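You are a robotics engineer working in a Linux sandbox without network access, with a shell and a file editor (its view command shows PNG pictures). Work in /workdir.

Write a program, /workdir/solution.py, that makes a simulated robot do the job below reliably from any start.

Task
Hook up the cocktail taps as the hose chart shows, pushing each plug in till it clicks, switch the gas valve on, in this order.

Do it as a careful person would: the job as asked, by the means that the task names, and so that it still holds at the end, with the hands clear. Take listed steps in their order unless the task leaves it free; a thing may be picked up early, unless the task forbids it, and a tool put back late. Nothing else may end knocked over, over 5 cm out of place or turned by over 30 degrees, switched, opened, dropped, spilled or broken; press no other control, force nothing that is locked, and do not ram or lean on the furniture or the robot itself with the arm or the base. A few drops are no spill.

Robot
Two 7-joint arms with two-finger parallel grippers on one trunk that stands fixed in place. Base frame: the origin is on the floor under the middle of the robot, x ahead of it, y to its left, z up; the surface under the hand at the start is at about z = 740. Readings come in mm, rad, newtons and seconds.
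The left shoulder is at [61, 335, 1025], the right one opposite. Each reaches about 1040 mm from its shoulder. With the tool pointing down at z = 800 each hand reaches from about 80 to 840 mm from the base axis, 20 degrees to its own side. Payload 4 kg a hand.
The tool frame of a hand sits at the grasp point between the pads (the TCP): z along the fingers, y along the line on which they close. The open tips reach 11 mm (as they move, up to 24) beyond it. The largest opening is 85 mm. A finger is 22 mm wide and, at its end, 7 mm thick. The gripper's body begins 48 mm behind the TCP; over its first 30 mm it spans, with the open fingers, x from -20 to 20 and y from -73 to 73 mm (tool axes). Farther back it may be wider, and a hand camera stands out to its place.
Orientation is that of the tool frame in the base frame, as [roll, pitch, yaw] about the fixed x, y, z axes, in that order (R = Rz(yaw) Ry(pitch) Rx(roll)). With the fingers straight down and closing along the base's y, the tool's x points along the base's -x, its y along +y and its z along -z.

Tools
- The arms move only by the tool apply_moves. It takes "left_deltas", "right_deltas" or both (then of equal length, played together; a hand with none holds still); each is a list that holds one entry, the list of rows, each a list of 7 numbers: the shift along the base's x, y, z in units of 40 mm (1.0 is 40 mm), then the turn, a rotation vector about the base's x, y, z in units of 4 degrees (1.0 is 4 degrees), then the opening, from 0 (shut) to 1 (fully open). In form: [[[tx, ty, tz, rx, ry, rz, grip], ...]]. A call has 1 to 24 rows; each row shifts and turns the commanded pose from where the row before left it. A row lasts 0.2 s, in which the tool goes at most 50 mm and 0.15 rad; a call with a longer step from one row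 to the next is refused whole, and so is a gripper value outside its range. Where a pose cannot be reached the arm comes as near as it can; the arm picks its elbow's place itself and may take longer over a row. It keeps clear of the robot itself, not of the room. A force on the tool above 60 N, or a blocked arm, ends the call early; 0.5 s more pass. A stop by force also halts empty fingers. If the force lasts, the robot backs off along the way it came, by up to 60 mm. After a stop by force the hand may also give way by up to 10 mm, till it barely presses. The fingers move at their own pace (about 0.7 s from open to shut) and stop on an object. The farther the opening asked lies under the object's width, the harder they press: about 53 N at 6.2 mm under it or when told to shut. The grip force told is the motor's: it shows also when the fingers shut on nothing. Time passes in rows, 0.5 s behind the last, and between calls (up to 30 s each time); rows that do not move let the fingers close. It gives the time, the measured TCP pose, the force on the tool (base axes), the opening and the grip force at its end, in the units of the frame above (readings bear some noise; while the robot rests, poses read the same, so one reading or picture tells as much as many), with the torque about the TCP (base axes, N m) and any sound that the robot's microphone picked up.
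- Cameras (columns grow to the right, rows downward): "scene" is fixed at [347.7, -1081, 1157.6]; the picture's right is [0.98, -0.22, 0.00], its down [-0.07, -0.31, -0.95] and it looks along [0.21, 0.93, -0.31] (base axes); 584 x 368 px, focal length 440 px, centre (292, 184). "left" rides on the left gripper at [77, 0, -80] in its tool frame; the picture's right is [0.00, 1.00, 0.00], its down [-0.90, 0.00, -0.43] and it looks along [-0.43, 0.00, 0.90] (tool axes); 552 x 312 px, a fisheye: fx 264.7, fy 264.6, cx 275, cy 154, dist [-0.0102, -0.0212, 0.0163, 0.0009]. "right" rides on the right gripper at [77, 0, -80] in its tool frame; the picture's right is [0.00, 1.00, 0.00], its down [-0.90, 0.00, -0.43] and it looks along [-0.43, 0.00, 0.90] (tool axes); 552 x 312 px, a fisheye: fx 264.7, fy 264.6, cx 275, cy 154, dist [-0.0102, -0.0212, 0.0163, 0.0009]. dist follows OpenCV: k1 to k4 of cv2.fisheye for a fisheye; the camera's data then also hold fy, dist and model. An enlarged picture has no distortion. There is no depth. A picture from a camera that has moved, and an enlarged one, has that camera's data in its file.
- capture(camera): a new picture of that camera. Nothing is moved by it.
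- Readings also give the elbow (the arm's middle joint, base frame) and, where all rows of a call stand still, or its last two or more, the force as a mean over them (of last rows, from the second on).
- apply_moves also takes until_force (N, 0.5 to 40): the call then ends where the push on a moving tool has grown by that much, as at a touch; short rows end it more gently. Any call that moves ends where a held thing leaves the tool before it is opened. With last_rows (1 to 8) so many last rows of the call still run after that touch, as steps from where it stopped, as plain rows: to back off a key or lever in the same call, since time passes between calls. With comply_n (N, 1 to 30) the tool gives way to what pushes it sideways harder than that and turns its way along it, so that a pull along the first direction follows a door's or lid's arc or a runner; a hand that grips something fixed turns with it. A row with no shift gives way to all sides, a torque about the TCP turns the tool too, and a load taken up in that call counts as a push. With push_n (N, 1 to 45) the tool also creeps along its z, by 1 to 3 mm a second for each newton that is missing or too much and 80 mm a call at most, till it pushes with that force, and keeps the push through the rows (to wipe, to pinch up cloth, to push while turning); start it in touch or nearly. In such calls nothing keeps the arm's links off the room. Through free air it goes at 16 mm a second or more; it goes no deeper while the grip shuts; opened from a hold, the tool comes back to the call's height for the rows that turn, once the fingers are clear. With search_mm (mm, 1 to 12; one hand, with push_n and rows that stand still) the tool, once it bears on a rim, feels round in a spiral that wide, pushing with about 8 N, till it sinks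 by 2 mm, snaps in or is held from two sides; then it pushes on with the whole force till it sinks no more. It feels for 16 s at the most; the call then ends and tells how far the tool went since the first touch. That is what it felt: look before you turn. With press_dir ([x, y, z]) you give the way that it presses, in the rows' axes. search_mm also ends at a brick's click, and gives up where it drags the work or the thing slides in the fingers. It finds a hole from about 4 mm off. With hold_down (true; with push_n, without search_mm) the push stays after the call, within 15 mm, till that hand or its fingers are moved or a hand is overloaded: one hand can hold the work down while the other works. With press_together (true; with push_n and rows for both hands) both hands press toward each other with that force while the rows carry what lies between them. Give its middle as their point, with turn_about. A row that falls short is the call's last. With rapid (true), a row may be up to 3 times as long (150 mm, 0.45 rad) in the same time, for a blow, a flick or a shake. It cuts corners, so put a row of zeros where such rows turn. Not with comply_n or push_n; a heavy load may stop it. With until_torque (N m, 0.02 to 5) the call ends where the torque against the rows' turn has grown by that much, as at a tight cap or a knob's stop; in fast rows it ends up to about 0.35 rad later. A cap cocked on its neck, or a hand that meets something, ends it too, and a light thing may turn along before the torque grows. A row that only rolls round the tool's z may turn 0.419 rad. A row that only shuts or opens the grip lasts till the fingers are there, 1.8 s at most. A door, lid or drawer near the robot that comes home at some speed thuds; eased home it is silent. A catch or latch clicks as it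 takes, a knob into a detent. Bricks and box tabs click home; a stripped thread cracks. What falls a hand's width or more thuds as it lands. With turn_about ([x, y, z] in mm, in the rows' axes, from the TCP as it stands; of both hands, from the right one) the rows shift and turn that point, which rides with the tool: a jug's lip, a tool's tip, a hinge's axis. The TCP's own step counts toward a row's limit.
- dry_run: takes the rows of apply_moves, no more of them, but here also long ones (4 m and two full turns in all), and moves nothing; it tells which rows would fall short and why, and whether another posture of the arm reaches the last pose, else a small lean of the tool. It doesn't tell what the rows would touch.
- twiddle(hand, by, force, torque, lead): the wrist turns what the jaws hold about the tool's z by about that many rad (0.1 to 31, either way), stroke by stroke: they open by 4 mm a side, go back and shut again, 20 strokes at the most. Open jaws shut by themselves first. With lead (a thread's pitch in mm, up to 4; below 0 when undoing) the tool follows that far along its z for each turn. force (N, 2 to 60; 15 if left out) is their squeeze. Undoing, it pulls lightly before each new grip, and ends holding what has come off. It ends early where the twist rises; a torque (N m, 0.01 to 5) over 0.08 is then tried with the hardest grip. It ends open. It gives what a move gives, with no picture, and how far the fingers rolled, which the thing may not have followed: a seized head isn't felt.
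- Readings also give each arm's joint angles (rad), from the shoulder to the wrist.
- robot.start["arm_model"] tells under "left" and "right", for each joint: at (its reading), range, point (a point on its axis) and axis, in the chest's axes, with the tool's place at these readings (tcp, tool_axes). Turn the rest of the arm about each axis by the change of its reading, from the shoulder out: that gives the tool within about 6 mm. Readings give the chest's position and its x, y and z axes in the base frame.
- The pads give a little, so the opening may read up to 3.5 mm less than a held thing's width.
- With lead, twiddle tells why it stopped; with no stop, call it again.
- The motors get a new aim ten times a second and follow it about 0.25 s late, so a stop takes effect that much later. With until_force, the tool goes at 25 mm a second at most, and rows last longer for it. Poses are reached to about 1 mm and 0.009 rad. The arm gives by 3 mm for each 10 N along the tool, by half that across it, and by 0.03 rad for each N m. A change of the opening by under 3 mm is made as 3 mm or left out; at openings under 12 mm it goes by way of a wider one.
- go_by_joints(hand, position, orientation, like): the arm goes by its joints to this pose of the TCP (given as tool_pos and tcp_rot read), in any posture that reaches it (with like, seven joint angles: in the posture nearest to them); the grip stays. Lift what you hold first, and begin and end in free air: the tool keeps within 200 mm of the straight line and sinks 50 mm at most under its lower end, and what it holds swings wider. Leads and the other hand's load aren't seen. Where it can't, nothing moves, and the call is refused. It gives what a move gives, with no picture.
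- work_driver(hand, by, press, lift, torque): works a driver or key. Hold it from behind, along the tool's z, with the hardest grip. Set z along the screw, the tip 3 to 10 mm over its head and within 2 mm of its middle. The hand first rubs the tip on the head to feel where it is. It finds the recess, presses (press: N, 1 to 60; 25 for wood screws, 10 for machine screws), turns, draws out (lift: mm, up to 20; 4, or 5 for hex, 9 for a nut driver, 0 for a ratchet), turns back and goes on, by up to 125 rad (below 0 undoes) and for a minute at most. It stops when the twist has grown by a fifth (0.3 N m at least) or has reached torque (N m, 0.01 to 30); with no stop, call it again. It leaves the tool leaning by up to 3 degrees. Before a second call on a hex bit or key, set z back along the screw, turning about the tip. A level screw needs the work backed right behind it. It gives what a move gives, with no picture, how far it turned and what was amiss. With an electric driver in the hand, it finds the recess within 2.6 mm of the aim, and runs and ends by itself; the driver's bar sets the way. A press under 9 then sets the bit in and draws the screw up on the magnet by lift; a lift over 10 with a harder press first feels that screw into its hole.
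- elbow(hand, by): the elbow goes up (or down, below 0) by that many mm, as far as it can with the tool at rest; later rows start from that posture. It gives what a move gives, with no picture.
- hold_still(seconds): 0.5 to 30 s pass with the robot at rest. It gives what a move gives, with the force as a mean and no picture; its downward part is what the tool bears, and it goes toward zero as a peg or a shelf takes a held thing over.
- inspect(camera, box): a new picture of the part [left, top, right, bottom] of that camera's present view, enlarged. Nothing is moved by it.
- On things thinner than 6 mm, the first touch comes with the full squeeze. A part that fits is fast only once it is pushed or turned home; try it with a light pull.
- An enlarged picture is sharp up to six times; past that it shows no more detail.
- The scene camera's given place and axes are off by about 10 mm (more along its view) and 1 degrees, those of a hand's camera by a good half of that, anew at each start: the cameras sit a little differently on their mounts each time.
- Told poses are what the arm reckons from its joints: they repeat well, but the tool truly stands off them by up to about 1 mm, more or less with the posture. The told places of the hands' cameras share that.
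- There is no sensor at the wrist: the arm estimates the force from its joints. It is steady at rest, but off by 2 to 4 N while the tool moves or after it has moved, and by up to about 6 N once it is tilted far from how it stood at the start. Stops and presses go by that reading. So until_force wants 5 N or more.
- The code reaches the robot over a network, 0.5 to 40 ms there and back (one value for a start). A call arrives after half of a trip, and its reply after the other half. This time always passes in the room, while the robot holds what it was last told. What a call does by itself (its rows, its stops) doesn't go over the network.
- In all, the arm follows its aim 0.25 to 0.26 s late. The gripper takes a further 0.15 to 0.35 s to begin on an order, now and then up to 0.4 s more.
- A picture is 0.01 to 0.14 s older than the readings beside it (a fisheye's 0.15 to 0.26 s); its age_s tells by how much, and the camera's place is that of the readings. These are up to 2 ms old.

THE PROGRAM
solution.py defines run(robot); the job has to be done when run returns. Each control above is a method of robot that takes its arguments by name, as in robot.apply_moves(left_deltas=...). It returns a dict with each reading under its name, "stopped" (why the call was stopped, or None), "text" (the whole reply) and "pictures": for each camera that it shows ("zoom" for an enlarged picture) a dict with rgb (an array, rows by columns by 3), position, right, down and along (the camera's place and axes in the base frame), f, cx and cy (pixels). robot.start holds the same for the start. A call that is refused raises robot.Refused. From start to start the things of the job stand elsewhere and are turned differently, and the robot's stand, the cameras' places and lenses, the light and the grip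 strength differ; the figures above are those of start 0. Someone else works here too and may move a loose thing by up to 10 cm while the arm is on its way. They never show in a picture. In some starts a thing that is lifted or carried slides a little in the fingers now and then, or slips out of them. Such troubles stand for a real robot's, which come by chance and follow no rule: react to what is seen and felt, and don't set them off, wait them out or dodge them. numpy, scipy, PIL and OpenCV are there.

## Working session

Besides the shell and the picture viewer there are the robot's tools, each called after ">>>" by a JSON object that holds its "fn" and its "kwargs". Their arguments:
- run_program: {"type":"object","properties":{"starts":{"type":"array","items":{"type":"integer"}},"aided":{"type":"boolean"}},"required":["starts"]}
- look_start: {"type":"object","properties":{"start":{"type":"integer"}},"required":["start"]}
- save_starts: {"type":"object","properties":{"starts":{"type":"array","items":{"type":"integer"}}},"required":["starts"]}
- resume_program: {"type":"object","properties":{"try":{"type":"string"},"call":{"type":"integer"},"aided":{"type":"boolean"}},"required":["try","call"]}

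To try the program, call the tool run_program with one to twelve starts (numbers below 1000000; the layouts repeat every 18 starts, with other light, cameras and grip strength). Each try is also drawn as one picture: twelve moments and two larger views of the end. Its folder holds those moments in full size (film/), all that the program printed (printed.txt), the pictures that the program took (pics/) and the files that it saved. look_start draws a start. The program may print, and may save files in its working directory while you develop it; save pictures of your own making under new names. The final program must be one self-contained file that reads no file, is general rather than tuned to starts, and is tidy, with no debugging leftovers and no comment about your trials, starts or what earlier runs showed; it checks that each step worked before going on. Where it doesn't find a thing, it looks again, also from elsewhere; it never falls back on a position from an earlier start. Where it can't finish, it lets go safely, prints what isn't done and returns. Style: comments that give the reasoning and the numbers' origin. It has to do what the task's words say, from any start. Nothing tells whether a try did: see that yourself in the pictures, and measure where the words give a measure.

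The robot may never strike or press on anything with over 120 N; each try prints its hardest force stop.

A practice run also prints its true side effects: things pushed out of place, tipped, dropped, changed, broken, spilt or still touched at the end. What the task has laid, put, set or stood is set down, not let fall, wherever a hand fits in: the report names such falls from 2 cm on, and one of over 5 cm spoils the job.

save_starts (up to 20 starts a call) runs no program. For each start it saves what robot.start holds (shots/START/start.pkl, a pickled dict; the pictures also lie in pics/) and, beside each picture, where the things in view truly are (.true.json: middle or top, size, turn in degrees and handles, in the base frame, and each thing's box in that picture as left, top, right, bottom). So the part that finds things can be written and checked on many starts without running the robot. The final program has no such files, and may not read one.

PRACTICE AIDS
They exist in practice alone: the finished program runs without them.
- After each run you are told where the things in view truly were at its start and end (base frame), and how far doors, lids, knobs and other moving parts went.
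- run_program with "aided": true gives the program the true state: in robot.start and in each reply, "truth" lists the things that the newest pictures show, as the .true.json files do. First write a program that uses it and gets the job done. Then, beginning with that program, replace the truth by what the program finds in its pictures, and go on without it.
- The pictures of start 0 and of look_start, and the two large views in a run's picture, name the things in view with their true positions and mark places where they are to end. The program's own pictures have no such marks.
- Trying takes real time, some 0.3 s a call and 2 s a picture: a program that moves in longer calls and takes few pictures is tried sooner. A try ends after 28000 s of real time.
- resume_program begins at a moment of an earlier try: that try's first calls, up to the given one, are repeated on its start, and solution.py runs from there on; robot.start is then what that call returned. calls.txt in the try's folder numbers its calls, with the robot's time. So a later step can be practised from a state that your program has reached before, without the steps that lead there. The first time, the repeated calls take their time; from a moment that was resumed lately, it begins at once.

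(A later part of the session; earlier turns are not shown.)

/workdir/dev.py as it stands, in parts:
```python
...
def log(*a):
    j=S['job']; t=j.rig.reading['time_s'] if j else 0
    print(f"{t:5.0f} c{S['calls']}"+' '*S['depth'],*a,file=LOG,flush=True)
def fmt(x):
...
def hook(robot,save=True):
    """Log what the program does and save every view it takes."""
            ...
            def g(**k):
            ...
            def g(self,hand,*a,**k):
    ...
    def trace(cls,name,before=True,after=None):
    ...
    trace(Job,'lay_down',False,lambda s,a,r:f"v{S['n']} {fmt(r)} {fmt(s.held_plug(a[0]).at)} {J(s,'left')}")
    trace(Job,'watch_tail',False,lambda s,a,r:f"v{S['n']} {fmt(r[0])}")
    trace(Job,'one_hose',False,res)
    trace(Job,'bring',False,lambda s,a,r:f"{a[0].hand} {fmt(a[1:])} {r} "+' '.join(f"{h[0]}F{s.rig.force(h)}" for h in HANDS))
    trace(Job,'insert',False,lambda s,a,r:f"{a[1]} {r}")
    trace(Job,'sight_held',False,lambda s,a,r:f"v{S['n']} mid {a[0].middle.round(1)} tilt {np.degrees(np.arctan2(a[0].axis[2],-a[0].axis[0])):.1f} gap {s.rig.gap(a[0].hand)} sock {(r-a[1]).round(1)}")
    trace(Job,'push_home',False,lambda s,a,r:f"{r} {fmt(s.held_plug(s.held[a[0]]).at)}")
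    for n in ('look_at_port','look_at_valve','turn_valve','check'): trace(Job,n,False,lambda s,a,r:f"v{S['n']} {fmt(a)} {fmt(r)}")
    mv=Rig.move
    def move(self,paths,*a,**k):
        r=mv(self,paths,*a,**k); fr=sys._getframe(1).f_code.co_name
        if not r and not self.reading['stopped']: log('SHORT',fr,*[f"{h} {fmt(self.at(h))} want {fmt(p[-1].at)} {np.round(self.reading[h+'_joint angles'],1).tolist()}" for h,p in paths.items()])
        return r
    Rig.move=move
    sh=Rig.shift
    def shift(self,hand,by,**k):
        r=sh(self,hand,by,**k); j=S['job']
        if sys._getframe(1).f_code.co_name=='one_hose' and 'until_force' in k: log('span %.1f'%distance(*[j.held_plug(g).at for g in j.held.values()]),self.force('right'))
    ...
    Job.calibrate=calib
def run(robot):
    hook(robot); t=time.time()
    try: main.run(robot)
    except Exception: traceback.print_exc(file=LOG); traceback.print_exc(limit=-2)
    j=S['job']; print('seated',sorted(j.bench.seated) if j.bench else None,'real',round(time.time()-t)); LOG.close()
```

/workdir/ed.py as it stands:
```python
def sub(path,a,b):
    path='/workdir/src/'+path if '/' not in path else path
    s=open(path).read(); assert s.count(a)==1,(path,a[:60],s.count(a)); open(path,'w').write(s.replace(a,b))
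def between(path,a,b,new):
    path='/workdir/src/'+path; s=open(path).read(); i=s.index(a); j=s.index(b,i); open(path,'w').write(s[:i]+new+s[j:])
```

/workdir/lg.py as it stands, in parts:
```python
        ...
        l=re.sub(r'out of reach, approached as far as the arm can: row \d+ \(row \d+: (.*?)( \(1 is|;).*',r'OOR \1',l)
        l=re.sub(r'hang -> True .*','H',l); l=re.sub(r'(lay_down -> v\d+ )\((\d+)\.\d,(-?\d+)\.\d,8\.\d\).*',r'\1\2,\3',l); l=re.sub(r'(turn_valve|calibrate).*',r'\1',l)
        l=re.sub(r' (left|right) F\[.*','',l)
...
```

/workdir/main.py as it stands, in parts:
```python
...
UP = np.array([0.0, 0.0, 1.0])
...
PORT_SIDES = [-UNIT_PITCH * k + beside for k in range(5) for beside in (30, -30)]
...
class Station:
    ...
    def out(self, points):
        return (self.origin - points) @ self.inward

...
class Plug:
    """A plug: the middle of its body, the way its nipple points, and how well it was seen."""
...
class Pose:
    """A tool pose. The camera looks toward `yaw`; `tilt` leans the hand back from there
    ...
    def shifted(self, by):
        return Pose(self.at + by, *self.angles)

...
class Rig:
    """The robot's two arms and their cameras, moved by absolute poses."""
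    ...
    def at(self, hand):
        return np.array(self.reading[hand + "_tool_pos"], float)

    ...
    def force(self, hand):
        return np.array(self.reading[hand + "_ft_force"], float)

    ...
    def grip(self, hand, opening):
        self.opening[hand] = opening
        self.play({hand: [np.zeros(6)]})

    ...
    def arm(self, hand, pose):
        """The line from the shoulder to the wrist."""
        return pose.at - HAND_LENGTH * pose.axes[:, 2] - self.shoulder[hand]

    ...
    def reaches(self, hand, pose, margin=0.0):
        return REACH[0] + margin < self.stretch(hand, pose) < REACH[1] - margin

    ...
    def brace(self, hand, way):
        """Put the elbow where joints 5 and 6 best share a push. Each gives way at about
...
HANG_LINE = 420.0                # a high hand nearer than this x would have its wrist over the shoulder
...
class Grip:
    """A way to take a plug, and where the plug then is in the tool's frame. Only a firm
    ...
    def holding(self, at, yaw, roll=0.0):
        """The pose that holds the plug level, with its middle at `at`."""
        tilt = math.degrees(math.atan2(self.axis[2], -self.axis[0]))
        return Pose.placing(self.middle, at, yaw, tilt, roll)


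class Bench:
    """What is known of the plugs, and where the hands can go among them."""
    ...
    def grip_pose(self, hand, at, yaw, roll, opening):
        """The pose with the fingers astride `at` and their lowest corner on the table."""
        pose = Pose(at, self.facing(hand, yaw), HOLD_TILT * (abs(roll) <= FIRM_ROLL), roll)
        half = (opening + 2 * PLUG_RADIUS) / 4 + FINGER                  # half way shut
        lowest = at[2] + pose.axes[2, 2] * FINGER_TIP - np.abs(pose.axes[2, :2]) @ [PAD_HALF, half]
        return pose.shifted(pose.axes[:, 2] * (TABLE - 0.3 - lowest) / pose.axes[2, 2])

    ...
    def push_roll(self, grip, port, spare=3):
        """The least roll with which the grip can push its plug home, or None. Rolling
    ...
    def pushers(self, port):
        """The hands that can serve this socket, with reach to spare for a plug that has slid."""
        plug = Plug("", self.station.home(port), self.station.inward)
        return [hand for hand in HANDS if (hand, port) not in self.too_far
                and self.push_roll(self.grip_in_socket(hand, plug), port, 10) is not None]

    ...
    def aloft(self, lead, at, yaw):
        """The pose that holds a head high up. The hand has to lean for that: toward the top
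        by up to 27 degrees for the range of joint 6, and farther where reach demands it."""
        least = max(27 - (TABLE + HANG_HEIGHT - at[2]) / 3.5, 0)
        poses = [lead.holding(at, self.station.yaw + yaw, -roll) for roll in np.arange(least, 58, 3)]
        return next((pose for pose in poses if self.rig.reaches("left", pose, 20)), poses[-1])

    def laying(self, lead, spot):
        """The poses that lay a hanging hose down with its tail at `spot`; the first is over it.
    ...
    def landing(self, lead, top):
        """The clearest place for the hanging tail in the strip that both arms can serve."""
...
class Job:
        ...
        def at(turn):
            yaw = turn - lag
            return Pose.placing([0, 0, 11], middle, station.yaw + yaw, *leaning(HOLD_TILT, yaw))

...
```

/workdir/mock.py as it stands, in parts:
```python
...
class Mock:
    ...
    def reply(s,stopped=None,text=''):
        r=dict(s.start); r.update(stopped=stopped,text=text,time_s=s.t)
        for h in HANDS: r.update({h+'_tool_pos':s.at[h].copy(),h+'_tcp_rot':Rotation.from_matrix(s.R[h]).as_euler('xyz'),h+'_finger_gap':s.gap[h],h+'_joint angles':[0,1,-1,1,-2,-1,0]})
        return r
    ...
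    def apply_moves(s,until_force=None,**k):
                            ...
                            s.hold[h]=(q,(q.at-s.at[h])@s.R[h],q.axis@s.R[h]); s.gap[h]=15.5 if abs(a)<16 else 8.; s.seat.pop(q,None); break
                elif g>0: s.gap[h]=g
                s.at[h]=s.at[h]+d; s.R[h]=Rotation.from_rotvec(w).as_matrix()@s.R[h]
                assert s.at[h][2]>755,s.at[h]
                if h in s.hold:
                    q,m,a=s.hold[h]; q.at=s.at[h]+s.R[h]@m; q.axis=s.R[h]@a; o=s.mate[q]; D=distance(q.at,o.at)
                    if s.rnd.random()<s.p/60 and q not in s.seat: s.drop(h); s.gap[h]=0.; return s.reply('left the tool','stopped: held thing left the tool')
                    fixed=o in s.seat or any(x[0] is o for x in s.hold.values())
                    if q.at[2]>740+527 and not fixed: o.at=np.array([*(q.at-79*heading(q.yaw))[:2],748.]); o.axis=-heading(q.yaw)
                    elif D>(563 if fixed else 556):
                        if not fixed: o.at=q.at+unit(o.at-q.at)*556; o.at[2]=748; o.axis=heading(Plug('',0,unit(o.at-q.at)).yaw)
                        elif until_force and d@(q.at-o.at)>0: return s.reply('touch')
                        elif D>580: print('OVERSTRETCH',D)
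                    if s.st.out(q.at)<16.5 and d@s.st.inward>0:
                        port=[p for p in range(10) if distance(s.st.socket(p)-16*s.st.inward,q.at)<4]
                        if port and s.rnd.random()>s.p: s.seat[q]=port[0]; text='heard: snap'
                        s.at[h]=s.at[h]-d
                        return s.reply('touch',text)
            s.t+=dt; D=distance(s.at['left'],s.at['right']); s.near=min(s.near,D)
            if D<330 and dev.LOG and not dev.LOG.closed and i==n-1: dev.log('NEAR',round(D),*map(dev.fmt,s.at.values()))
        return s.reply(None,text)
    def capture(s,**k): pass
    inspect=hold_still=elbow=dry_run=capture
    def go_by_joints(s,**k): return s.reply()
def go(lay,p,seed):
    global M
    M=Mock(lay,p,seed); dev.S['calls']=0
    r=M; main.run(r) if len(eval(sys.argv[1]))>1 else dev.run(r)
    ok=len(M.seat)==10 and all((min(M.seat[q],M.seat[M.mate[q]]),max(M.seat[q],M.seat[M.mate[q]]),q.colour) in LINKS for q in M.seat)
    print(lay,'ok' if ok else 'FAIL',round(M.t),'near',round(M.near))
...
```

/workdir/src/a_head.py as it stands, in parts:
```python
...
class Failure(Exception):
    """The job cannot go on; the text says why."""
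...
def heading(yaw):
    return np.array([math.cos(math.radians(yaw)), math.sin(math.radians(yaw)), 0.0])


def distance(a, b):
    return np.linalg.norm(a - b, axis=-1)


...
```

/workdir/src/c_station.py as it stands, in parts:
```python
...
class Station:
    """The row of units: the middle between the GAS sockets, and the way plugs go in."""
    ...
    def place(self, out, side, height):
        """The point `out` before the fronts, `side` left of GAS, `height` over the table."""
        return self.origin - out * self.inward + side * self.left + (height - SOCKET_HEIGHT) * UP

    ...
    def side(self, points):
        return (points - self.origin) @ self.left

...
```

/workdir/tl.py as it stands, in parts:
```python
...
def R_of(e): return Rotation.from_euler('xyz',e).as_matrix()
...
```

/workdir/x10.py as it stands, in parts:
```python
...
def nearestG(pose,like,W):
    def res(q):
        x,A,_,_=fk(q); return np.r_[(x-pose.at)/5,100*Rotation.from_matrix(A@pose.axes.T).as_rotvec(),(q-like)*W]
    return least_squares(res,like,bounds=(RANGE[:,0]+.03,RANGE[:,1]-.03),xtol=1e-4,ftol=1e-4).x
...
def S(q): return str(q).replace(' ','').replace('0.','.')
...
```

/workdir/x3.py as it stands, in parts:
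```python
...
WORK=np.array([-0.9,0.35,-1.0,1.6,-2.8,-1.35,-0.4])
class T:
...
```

```bash
cd /workdir && python3 - <<'E'
from ed import *
sub('./mock.py',"""    inspect=hold_still=elbow=dry_run=capture
    def go_by_joints(s,**k): return s.reply()""","""    inspect=hold_still=dry_run=capture
    def elbow(s,**k): return s.reply()
    def go_by_joints(s,hand,position,orientation,like):
        if hand in s.hold:
            s.at[hand]=np.array(position); s.R[hand]=R_of(orientation); s.t+=3
        return s.reply()""")
sub('./mock.py',"q.at[2]>740+527 and not fixed: o.at=np.array([*(q.at-79*heading(q.yaw))[:2],748.]); o.axis=-heading(q.yaw)","q.at[2]>740+527 and not fixed: o.at=np.array([*(q.at-110*heading(q.yaw)+[0,55,0])[:2],748.]); o.axis=-heading(90)")
sub('./dev.py',"""    mv=Rig.move
""","""    JJ=lambda s,h:''.join(str(np.round(s.reading[h+'_joint angles'],1).tolist()).split())
    trace(Rig,'swing_aloft',False,lambda s,a,r:f"{fmt(s.at('left'))} y{a[0].yaw:.0f} r{a[0].roll:.0f} {JJ(s,'left')}")
    trace(Rig,'brace',False,lambda s,a,r:f"{JJ(s,a[0])} {s.reading[a[0]+'_elbow']}")
    pl=Rig.play
    def play(self,rows,**k):
        r=pl(self,rows,**k)
        if sys._getframe(1).f_code.co_name=='press': S.setdefault('F',[]).append(round(-self.force(next(iter(rows)))[0]))
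        return r
    Rig.play=play
    trace(Rig,'press',False,lambda s,a,r:f"{a[0][0]} {S.pop('F',None)}")
    mv=Rig.move
""")
sub('./dev.py',"def run(robot):\n    hook(robot); t=time.time()","def run(robot,patch=None):\n    hook(robot); t=time.time()\n    if patch: patch()")
sub('./lg.py',"        l=re.sub(r'hang -> True .*','H',l);","        l=re.sub(r'press -> (\\w) \\[(.*)\\]',lambda m:'P'+m[1]+str(max(eval('['+m[2]+']'))),l); l=re.sub(r'swing_aloft -> \\S+','sw',l)\n        l=re.sub(r'hang -> True .*','H',l);")
E
./py mock.py "range(18)" 0 0 | grep -v "^All" | tr '\n' ';'; cat > x16.py <<'E'
from x10 import *
class NoTop:
    def __init__(s,r): s.c=np.array([r.uniform(250,620),r.uniform(20,220),748])
    def taken(s,p): return distance(p,s.c)>60
def case(seed):
    r=np.random.default_rng(seed); x0=r.choice([520,520,570,570,620,670,720]); vy=r.choice([190,240,290,340]); hose=r.integers(5); k=r.choice([.1,.2,.3])
    st=Station(np.array([x0,vy,795.]),0.); b=Bench(rig,st); t=T(WORK.copy(),k)
    while 1:
        head=(r.uniform(60,280),r.uniform(-200,120)); pl=Plug('',st.place(*head,8),heading(90+r.uniform(-25,25))); g=Grip('left',pl,b.grip_pose('left',pl.at,pl.yaw,r.choice([0,0,-10,10]),28))
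        if rig.reaches('left',g.pose,3): break
    top=NoTop(r); top.c[0]=x0-r.uniform(90,270); spot=b.landing(g,top)
    t.go(Pose(st.place(223,-80,370),0)); t.go(Pose(pl.at+32*pl.axis+157*UP,pl.yaw),44,'hover'); t.go(g.pose,20,'grip')
    port=[5,7,3,1,0][hose]; side=[0,0,0,120,290][hose]; out=min(np.clip(head[0],140,220),x0-HANG_LINE)
    t.go(t.p.shifted(92*UP),20,'lift'); t.go(g.holding(st.place(out,max(side,head[1]),100),90),20,'drawn')
    for z in (450,585): t.go(b.aloft(g,st.place(out,side,z),90),20,'hang')
    over,*down=b.laying(g,spot); arm=rig.arm('left',over)
    q=nearestG(over,np.array([-math.atan2(arm[1], arm[0]) - 1.05, 0.3, -1.45, 1.1, -2.6, -1.7, -0.73 - math.radians(over.yaw)]),1)
    P=np.array([fk(t.q+s*(q-t.q))[0] for s in np.linspace(0,1,7)]); D=P-np.linspace(P[0],P[-1],7); dev=D[np.linalg.norm(D,axis=1).argmax()]
    t.worst=max(t.worst,distance(P[-1],over.at)); t.q=q; t.p=over; t.log.append(('over',q.round(1).tolist(),round(t.worst)))
    for p in down: t.go(p,22,'laid')
    goal=PORT_SIDES[[9,8,6,4,2][hose]]; s=st.side(spot)
    for o,sd in ((st.out(t.p.at),s+505),(200,(s+goal)/2+460),(200,goal+400)): t.go(g.holding(st.place(o,sd,190),90),22,'along')
    if 'left' in b.pushers(port):
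        rr=b.push_roll(g,port) or 0; t.go(g.holding(st.place(131,(PORT_SIDES[port]+goal+400)/2,170),45,rr/2),22,'port'); t.go(g.holding(st.place(16,PORT_SIDES[port],55),0,rr),22,'port')
    return dict(x0=x0,vy=vy,hose=hose,head=np.round(head),spot=spot.round(),worst=t.worst,log=t.log,dev=dev)
if __name__=='__main__':
    with mp.Pool(2) as p: R=p.map(case,range(400))
    bad=[r for r in R if r['worst']>8.5]; print('bad',len(bad),np.percentile([r['dev'] for r in R],[0,5,95,100],axis=0).round().T.tolist())
    for r in bad[:10]:
        f=next(l for l in r['log'] if l[2]>8); print('  ',r['x0'],r['vy'],r['hose'],r['head'],r['spot'][:2],f[0],S(f[1]),f[2],round(r['worst']))
E
./py x16.py
```

```text
0 ok 577 near 418;1 ok 640 near 418;bad 1 [[-14.0, 1.0, 72.0, 102.0], [-34.0, -19.0, 29.0, 76.0], [-55.0, -30.0, 6.0, 27.0]]
   570 290 3 [  60. -142.] [387.  80.] hang [-2.7,.1,-2.6,1.1,-3.0,-1.7,-1.4] 11 11Traceback (most recent call last):
  File "/workdir/mock.py", line 97, in <module>
    for lay in eval(sys.argv[1]): go(lay,float(sys.argv[2]),lay+(int(sys.argv[3]) if len(sys.argv)>3 else 0))
                                  ~~^^^^^^^^^^^^^^^^^^^^^^^^^^^^^^^^^^^^^^^^^^^^^^^^^^^^^^^^^^^^^^^^^^^^^^^^^
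  File "/workdir/mock.py", line 70, in go
    r=M; main.run(r) if len(eval(sys.argv[1]))>1 else dev.run(r)
         ~~~~~~~~^^^
  File "/workdir/main.py", line 1881, in run
    step()
    ~~~~^^
  File "/workdir/main.py", line 1858, in do
    self.hook_up(link)
    ~~~~~~~~~~~~^^^^^^
  File "/workdir/main.py", line 1756, in hook_up
    self.lay(link)
    ~~~~~~~~^^^^^^
  File "/workdir/main.py", line 1679, in lay
    if head is None or self.clear_way(head, head_port):
                       ~~~~~~~~~~~~~~^^^^^^^^^^^^^^^^^
  File "/workdir/main.py", line 1666, in clear_way
    grip = self.take(head, ["left"], bench.tops)
  File "/workdir/main.py", line 1450, in take
    self.rake(hand, plug)
    ~~~~~~~~~^^^^^^^^^^^^
  File "/workdir/mock.py", line 90, in rake
    if s.bench.rake_pose(h,plug):
       ~~~~~~~~~~~~~~~~~^^^^^^^^
TypeError: Bench.rake_pose() missing 1 required positional argument: 'inward'
```

```bash
cd /workdir && sed -i 's/if s.bench.rake_pose(h,plug):/if s.bench.rake_pose(h,plug,-1):/' mock.py && ./py mock.py "range(18)" 0 0 | grep -v "^All" | tr '\n' ';'; cat > solution.py <<'E'
import sys; sys.path.insert(0,'/workdir')
import dev, main
def patch():
    hu=main.Job.hook_up
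    def once(self,link):
        hu(self,link); raise main.Failure('test over')
    main.Job.hook_up=once
    ins=main.Job.insert
    def insert(self,grip,port):
        if grip.hand=='right': dev.log('before',self.rig.reading['right_joint angles'],self.rig.reading['right_elbow']); self.rig.brace(grip.hand,self.station.inward)
        return ins(self,grip,port)
    main.Job.insert=insert
def run(robot): dev.run(robot,patch)
E
```

```text
0 ok 577 near 418;1 ok 640 near 418;2 ok 657 near 405;3 ok 632 near 418;4 ok 637 near 414;5 ok 630 near 418;6 ok 595 near 418;7 ok 598 near 417;8 ok 583 near 418;9 ok 621 near 418;10 ok 620 near 418;11 ok 621 near 418;12 ok 637 near 418;13 ok 597 near 418;14 ok 631 near 417;15 ok 632 near 417;16 ok 622 near 418;17 ok 598 near 418;
```

>>> {"fn": "run_program", "kwargs": {"starts": [5,15,14,11], "aided": true}}

```text
start 5: the program ran to its end; ended at 202 s after 93 calls; force stops 0; side effects: none; picture: runs/021_start5/film.png
truly, at the start (base frame, mm): red hose middle [464.0, 15.0, 744.0]; red plug middle [477.0, 292.0, 748.0], turned -5.0 degrees; red plug middle [449.0, -262.0, 748.0], turned -6.0 degrees; red hose middle [391.0, -246.0, 744.0]; red plug middle [352.0, 28.0, 748.0], turned 5.0 degrees; red plug middle [440.0, -519.0, 748.0], turned 6.0 degrees; white hose middle [388.0, -97.0, 747.0]; white plug middle [501.0, 152.0, 747.0], turned -13.0 degrees; white plug middle [222.0, -318.0, 748.0], turned 142.0 degrees; white hose middle [383.0, -209.0, 748.0]; white plug middle [304.0, 53.0, 747.0], turned 22.0 degrees; white plug middle [396.0, -484.0, 748.0], turned 176.0 degrees; white hose middle [251.0, -174.0, 744.0]; white plug middle [264.0, 103.0, 748.0], turned -3.0 degrees; white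 plug middle [237.0, -451.0, 748.0], turned -180.0 degrees; gas valve middle [556.0, 190.0, 876.0], turned to 0.0 degrees (shut 0.0, open 90.0)
truly, at the end (base frame, mm): red hose middle [464.0, 15.0, 744.0]; red plug middle [477.0, 292.0, 748.0], turned -4.0 degrees; red plug middle [449.0, -262.0, 748.0], turned -6.0 degrees; red hose middle [392.0, -246.0, 744.0]; red plug middle [353.0, 28.0, 748.0], turned -178.0 degrees; red plug middle [440.0, -519.0, 748.0], turned 7.0 degrees; white hose middle [383.0, -97.0, 747.0]; white plug middle [503.0, 152.0, 747.0], turned -22.0 degrees; white plug middle [221.0, -318.0, 748.0], turned 138.0 degrees; white hose middle [390.0, -350.0, 769.0]; white plug middle [507.0, -180.0, 795.0], turned -92.0 degrees; white plug middle [508.0, -520.0, 795.0], turned -91.0 degrees; white hose middle [251.0, -174.0, 744.0]; white plug middle [264.0, 103.0, 748.0], turned -3.0 degrees; white plug middle [237.0, -451.0, 748.0], turned -3.0 degrees; gas valve middle [556.0, 190.0, 876.0], turned to 0.0 degrees (shut 0.0, open 90.0)
truly, parts that move: gas valve turns from 0 (shut) to 90 (open) degrees: 0 at the start, 0 to 0 on the way, 0 at the end
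Stopped: test over
Not done: plug into GAS A, plug into GAS B, plug into SOUR GAS, plug into SOUR OUT, plug into HIGHBALL GAS, plug into CHILLER IN, plug into CHILLER OUT, plug into TAPS 1, gas valve on
seated [5, 9] real 650

start 15: the program ran to its end; ended at 194 s after 91 calls; force stops 0; side effects: none; picture: runs/021_start15/film.png
truly, at the start (base frame, mm): red hose middle [475.0, -47.0, 744.0]; red plug middle [477.0, 230.0, 748.0], turned -1.0 degrees; red plug middle [473.0, -325.0, 748.0], turned -1.0 degrees; red hose middle [319.0, 7.0, 746.0]; red plug middle [284.0, 281.0, 748.0], turned -180.0 degrees; red plug middle [394.0, -259.0, 749.0], turned -6.0 degrees; white hose middle [375.0, 44.0, 744.0]; white plug middle [383.0, 321.0, 748.0], turned -2.0 degrees; white plug middle [366.0, -234.0, 748.0], turned 1.0 degrees; white hose middle [299.0, -181.0, 746.0]; white plug middle [335.0, 92.0, 748.0], turned -31.0 degrees; white plug middle [309.0, -457.0, 748.0], turned -175.0 degrees; white hose middle [238.0, -63.0, 744.0]; white plug middle [230.0, 215.0, 748.0], turned 1.0 degrees; white plug middle [245.0, -340.0, 748.0], turned -14.0 degrees; gas valve middle [556.0, 290.0, 876.0], turned to 0.0 degrees (shut 0.0, open 90.0)
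truly, at the end (base frame, mm): red hose middle [475.0, -47.0, 744.0]; red plug middle [477.0, 230.0, 748.0], turned -1.0 degrees; red plug middle [473.0, -325.0, 748.0], turned -1.0 degrees; red hose middle [319.0, 7.0, 746.0]; red plug middle [283.0, 281.0, 748.0], turned -180.0 degrees; red plug middle [392.0, -260.0, 749.0], turned -28.0 degrees; white hose middle [376.0, 44.0, 744.0]; white plug middle [383.0, 322.0, 748.0], turned -1.0 degrees; white plug middle [367.0, -234.0, 748.0], turned 4.0 degrees; white hose middle [300.0, -181.0, 746.0]; white plug middle [335.0, 93.0, 748.0], turned -27.0 degrees; white plug middle [309.0, -457.0, 748.0], turned -176.0 degrees; white hose middle [390.0, -252.0, 768.0]; white plug middle [507.0, -80.0, 795.0], turned -90.0 degrees; white plug middle [508.0, -420.0, 795.0], turned 91.0 degrees; gas valve middle [556.0, 290.0, 876.0], turned to 0.0 degrees (shut 0.0, open 90.0)
truly, parts that move: gas valve turns from 0 (shut) to 90 (open) degrees: 0 at the start, 0 to 0 on the way, 0 at the end
Stopped: test over
Not done: plug into GAS A, plug into GAS B, plug into SOUR GAS, plug into SOUR OUT, plug into HIGHBALL GAS, plug into CHILLER IN, plug into CHILLER OUT, plug into TAPS 1, gas valve on
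seated [5, 9] real 585

start 14: the program ran to its end; ended at 339 s after 150 calls; force stops 0; side effects: none; picture: runs/021_start14/film.png
truly, at the start (base frame, mm): red hose middle [439.0, -95.0, 744.0]; red plug middle [374.0, 175.0, 748.0], turned 13.0 degrees; red plug middle [503.0, -365.0, 748.0], turned 12.0 degrees; red hose middle [397.0, -249.0, 746.0]; red plug middle [296.0, 3.0, 754.0], turned 34.0 degrees; red plug middle [428.0, -522.0, 748.0], turned -178.0 degrees; white hose middle [467.0, -15.0, 744.0]; white plug middle [415.0, 258.0, 748.0], turned 11.0 degrees; white plug middle [519.0, -287.0, 748.0], turned -8.0 degrees; white hose middle [358.0, -188.0, 744.0]; white plug middle [353.0, 90.0, 748.0], turned 1.0 degrees; white plug middle [361.0, -465.0, 748.0], turned -169.0 degrees; white hose middle [304.0, -85.0, 744.0]; white plug middle [312.0, 192.0, 748.0], turned -2.0 degrees; white plug middle [296.0, -363.0, 748.0], turned -19.0 degrees; gas valve middle [606.0, 190.0, 876.0], turned to 0.0 degrees (shut 0.0, open 90.0)
truly, at the end (base frame, mm): red hose middle [439.0, -95.0, 744.0]; red plug middle [374.0, 175.0, 748.0], turned 14.0 degrees; red plug middle [503.0, -365.0, 748.0], turned 13.0 degrees; red hose middle [362.0, -244.0, 748.0]; red plug middle [293.0, 24.0, 747.0], turned -159.0 degrees; red plug middle [393.0, -520.0, 747.0], turned 1.0 degrees; white hose middle [467.0, -15.0, 744.0]; white plug middle [415.0, 258.0, 748.0], turned 11.0 degrees; white plug middle [519.0, -287.0, 748.0], turned -169.0 degrees; white hose middle [439.0, -351.0, 772.0]; white plug middle [557.0, -180.0, 795.0], turned -107.0 degrees; white plug middle [558.0, -520.0, 795.0], turned 104.0 degrees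; white hose middle [452.0, -182.0, 746.0]; white plug middle [481.0, 94.0, 748.0], turned -75.0 degrees; white plug middle [439.0, -459.0, 748.0], turned 2.0 degrees; gas valve middle [606.0, 190.0, 876.0], turned to 0.0 degrees (shut 0.0, open 90.0)
truly, parts that move: gas valve turns from 0 (shut) to 90 (open) degrees: 0 at the start, 0 to 0 on the way, 0 at the end
Stopped: test over
Not done: plug into GAS A, plug into GAS B, plug into SOUR GAS, plug into SOUR OUT, plug into HIGHBALL GAS, plug into CHILLER IN, plug into CHILLER OUT, plug into TAPS 1, gas valve on
seated [5, 9] real 1114

start 11: the program ran to its end; ended at 195 s after 93 calls; force stops 0; side effects: none; picture: runs/021_start11/film.png
truly, at the start (base frame, mm): red hose middle [437.0, -52.0, 744.0]; red plug middle [448.0, 225.0, 748.0], turned -3.0 degrees; red plug middle [426.0, -329.0, 748.0], turned -3.0 degrees; red hose middle [343.0, -65.0, 744.0]; red plug middle [349.0, 213.0, 748.0], turned -2.0 degrees; red plug middle [336.0, -342.0, 748.0], turned -2.0 degrees; white hose middle [492.0, -96.0, 744.0]; white plug middle [488.0, 182.0, 748.0], turned 1.0 degrees; white plug middle [495.0, -373.0, 748.0], turned -20.0 degrees; white hose middle [290.0, -125.0, 744.0]; white plug middle [290.0, 153.0, 748.0], turned 0.0 degrees; white plug middle [289.0, -402.0, 748.0], turned -21.0 degrees; white hose middle [246.0, -110.0, 744.0]; white plug middle [256.0, 167.0, 748.0], turned -2.0 degrees; white plug middle [234.0, -388.0, 748.0], turned -23.0 degrees; gas valve middle [556.0, 240.0, 876.0], turned to 0.0 degrees (shut 0.0, open 90.0)
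truly, at the end (base frame, mm): red hose middle [437.0, -52.0, 744.0]; red plug middle [448.0, 225.0, 748.0], turned -2.0 degrees; red plug middle [426.0, -329.0, 748.0], turned -2.0 degrees; red hose middle [343.0, -64.0, 744.0]; red plug middle [349.0, 213.0, 748.0], turned 179.0 degrees; red plug middle [336.0, -342.0, 748.0], turned -1.0 degrees; white hose middle [492.0, -96.0, 744.0]; white plug middle [488.0, 182.0, 748.0], turned 1.0 degrees; white plug middle [495.0, -373.0, 748.0], turned 0.0 degrees; white hose middle [290.0, -124.0, 744.0]; white plug middle [290.0, 153.0, 748.0], turned 0.0 degrees; white plug middle [289.0, -402.0, 748.0], turned -180.0 degrees; white hose middle [388.0, -301.0, 772.0]; white plug middle [507.0, -130.0, 795.0], turned -90.0 degrees; white plug middle [508.0, -470.0, 795.0], turned -94.0 degrees; gas valve middle [556.0, 240.0, 876.0], turned to 0.0 degrees (shut 0.0, open 90.0)
truly, parts that move: gas valve turns from 0 (shut) to 90 (open) degrees: 0 at the start, 0 to 0 on the way, 0 at the end
Stopped: test over
Not done: plug into GAS A, plug into GAS B, plug into SOUR GAS, plug into SOUR OUT, plug into HIGHBALL GAS, plug into CHILLER IN, plug into CHILLER OUT, plug into TAPS 1, gas valve on
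seated [5, 9] real 606
```

```bash
cd /workdir && for s in 5 15 11 14; do echo "== $s"; python3 lg.py 021_start$s 60 | cut -c1-1500; done; grep -h "press" runs/021_start{5,14}/log.txt; grep "go_by_joints" -B1 -A1 runs/021_start5/calls.txt | tail -3
```

```text
== 5
71 cl [L firm r0 c1] T 14.7 | 103 H | 105 poise R | 119 sw y55 r-27 [-0.7,0.2,-1.6,1.0,-2.7,-1.7,-1.7] | 127 lay_down v17 162,-70 | 132 wt v19 <w 156,-73 y-94> | 143 cl [R firm r0 c2] T 14.7 | 160 before [-1.075, 0.756, -0.869, 1.977, -2.265, -0.668, -0.312] [188.9, -584.0, 1334.0] | 167 brace [-1.3,1.1,-1.4,2.0,-1.9,-1.1,-0.6] [164.2, -685.9, 1224.0] | 168 sight_held v21 mid [-2.6 -0.2 18.2] tilt 3.4 gap 14.7 sock [ 0. -0.5 0. ] | 177 Pr21 | 196 Pl15
== 15
70 cl [L firm r10 c4] T 15.6 | 103 H | 113 sw y87 r-27 [0.1,0.3,-1.2,0.8,-2.3,-2.0,-2.4] | 121 lay_down v16 106,-193 | 125 wt v17 <w 144,-194 y-95> | 136 cl [R firm r0 c27] T 15.6 | 151 before [-0.923, 0.764, -0.997, 2.096, -2.077, -0.703, -0.763] [226.9, -564.0, 1331.9] | 158 brace [-1.0,0.9,-1.3,2.1,-1.9,-0.9,-0.9] [227.1, -624.2, 1275.0] | 159 sight_held v19 mid [-3.2 -1.2 10.2] tilt 8.4 gap 15.6 sock [0. 0.5 1.2] | 169 Pr24 | 189 Pl18
== 11
69 cl [L firm r0 c1] T 16.0 | 102 H | 111 sw y78 r-27 [-0.2,0.2,-1.3,0.9,-2.5,-1.9,-2.2] | 119 lay_down v16 (122.0,-120.8,7.9) (100.7,410.1,99.6) [-1.2,0.8,-1.0,1.8,-2.2,-1.0,-1.6] | 125 wt v17 <w 105,-124 y-88> | 136 cl [R firm r0 c2] T 16.0 | 152 before [-1.026, 0.775, -0.974, 2.049, -2.131, -0.703, -0.567] [203.9, -583.1, 1328.9] | 158 brace [-1.2,1.1,-1.4,2.0,-1.8,-1.1,-0.8] [196.0, -677.2, 1219.9] | 159 sight_held v19 mid [-2.1 1.5 18.1] tilt 7.2 gap 16.0 sock [ 0. 0.7 -0.2] | 167 Pr20 | 178 sight_held v20 mid [-2.7 1.5 17.6] tilt 5.5 gap 15.2 sock [0. 1. 0.5] | 190 Pl25
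== 14
65 cl [L firm r0 c1] T 16.0 | 95 H | 98 REFUSED go_by_joints it found no way there; nothing moved | 104 sw y26 r-27 [1.9,-0.2,1.2,1.0,-3.1,-1.7,-1.1] | 112 lay_down v16 255,-31 | 116 wt v17 <w 265,-29 y-103> | 127 cl [R a2 o23 firm r0 c10] T 16.0 | 137 ! L hand OOR joint 1, 7 at its end | 141 SHORT bring R (110.0,-547.2,129.7) want (63.3,-710.0,72.3) [-0.2, 0.4, -0.3, 2.0, -2.8, -0.6, -0.7] L (200.8,-114.5,208.1) want (200.0,-314.4,207.6) [3.1, -0.8, 1.8, 1.8, -2.3, -1.4, -3.1] | 141 bring R (9 190.0) False lF[-0.3 0.1 -0.1] rF[-0.4 0. -0.7] | 150 put_down <w 130,-549 y-70> | 152 ! L hand OOR joint 1, 7 at its end | 162 hang False (199.9,-105.7,202.6) g16.0 [3.0,-0.7,1.8,1.7,-2.4,-1.4,-3.0] | 162 ! L hand OOR joint 1, 7 at its end | 172 hang False (198.4,-100.3,173.7) g16.0 [3.0,-0.7,1.8,1.8,-2.4,-1.3,-3.0] | 178 ! L hand OOR joint 1, 7 at its end | 187 put_down <w 90,-103 y89> | 187 poise L
202 survey v22 <r 260,-170 y103> <r 195,-19 y104> <r 159,-708 y-84> <r 65,-551 y-76> <w 215,-103 y95> <w 154,64 y97> <w 89,-100 y87> <w 49,-473 y-80> <w 129,-645 y-87> <w 207,-651 y-89> | 218 cl [L firm r0 c1] T 16.0 | 248 H | 257 sw y42 r-27 [-0.5,0.2,-1.6,1.0,-2.7,-1.7,-1.6] | 265 lay_down v24 231,-95 | 269 wt v25 <w 247,-93 y-101> | 282 cl [R a-2.0 o23 firm r0 c13] T 16.0 | 298 before [-0.801, 0.709, -0.548, 1.827, -2.615, -0.616, -0.033] [243.9, -530.1, 1346.0] | 298 ! R hand out of reach, approached as far as the arm can: row 1 | 304 brace [-1.1,1.1,-1.3,1.8,-1.9,-1.1,-0.6] [206.1, -675.0, 1216.0] | 313 Pr15 | 333 Pl22
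  177 c76  press -> r [10, 18, 21, 19, 2]
  196 c90  press -> l [7, 11, 15, 14, 1]
  313 c130  press -> r [9, 15, 14, 2]
  333 c147  press -> l [1, 8, 12, 16, 19, 22, 19, -4]
44 112.6 s apply_moves
45 116.6 s go_by_joints
46 118.9 s apply_moves
```

```bash
cd /workdir && ls && wc -l src/*.py main.py && cat src/a_head.py
```

```text
__pycache__
build.sh
dev.py
e1.py
ed.py
heldset.py
ik.py
lg.py
lib0.py
main.py
main010.py
mock.py
pics
probe.txt
py
runs
sh.py
shots
solution.py
solution_dev.py
src
src010
src012
src016
start0
t1.py
t2.py
t3.py
t4.py
t5.py
t6.py
t7.py
t8.py
theld.py
tl.py
v
x1.py
x10.py
x11.py
x12.py
x13.py
x14.py
x15.py
x16.py
x2.py
x3.py
x4.py
x5.py
x6.py
x7.py
x8.py
x9.py
    64 src/a_head.py
    92 src/b_view.py
   145 src/c_station.py
    98 src/d_chart.py
   266 src/e_plugs.py
    30 src/f_checks.py
   275 src/g_rig.py
   249 src/h_bench.py
   665 src/i_job.py
  1884 main.py
  3768 total
"""Hook up the cocktail taps as the hose chart shows, then open the gas valve.

Plan
  1. Find the row of units by their coloured labels and read the chart.
  2. Find the ten sockets, and with them and the fingers calibrate both hand cameras.
  3. For each line of the chart: the left hand takes a hose of that colour by one plug,
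     lifts it out of the heap and lays it down on top, so that its other plug lies free
     and is known. The right hand takes that one, and both are pushed in till they click.
  4. Look that all plugs sit, and only then turn the valve.

Lengths are in mm, angles in degrees, places in the base frame, unless said otherwise.
"""
import itertools
import math
from dataclasses import dataclass

import cv2
import numpy as np
from scipy.optimize import least_squares, linear_sum_assignment
from scipy.spatial.transform import Rotation

TABLE = 740.0                    # the surface under the hands, from the task's description
UP = np.array([0.0, 0.0, 1.0])

# The equipment's own dimensions, measured in calibrated pictures of it.
PORTS = ("GAS A", "GAS B", "SOUR GAS", "SOUR OUT", "HIGHBALL GAS", "HIGHBALL OUT",
         "CHILLER IN", "CHILLER OUT", "TAPS 1", "TAPS 2")
UNIT_PITCH = 170.0               # from the middle of one unit to the next
PORT_SIDES = [-UNIT_PITCH * k + beside for k in range(5) for beside in (30, -30)]
SOCKET_HEIGHT = 55.0             # over the table
LABEL_HEIGHT = 95.5              # middle of the 112 x 26 label strip over the table
FRONT = (124.0, 114.0)           # width and height of a unit's front
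COUNTER_DEPTH = 320.0            # from the fronts to the counter's near edge
COUNTER_ENDS = (310.0, -990.0)   # its ends, to the left of the middle of GAS
HOLE_RADIUS = 4.2
PLUG_RADIUS = 8.0
BODY_HALF = 16.0                 # half the length of a plug's coloured body
FERRULE = 23.7                   # from the middle of the body back to where the hose begins
TIP = 31.0                       # from the middle of the body to the tip of the steel nipple
HANDLE_PLACE = (-35.5, 0.0, 136.0)     # the valve's T-handle on GAS: out, side, height
HANDLE_HALF = (30.0, 6.0)        # half its length and thickness
HOSE_SPAN = 555.0                # from plug to plug when a hose lies straight


class Failure(Exception):
    """The job cannot go on; the text says why."""


def unit(v):
    return np.asarray(v, float) / np.linalg.norm(v)


def heading(yaw):
    return np.array([math.cos(math.radians(yaw)), math.sin(math.radians(yaw)), 0.0])


def distance(a, b):
    return np.linalg.norm(a - b, axis=-1)


def wrap(angle):
    return (angle + 180.0) % 360.0 - 180.0
```

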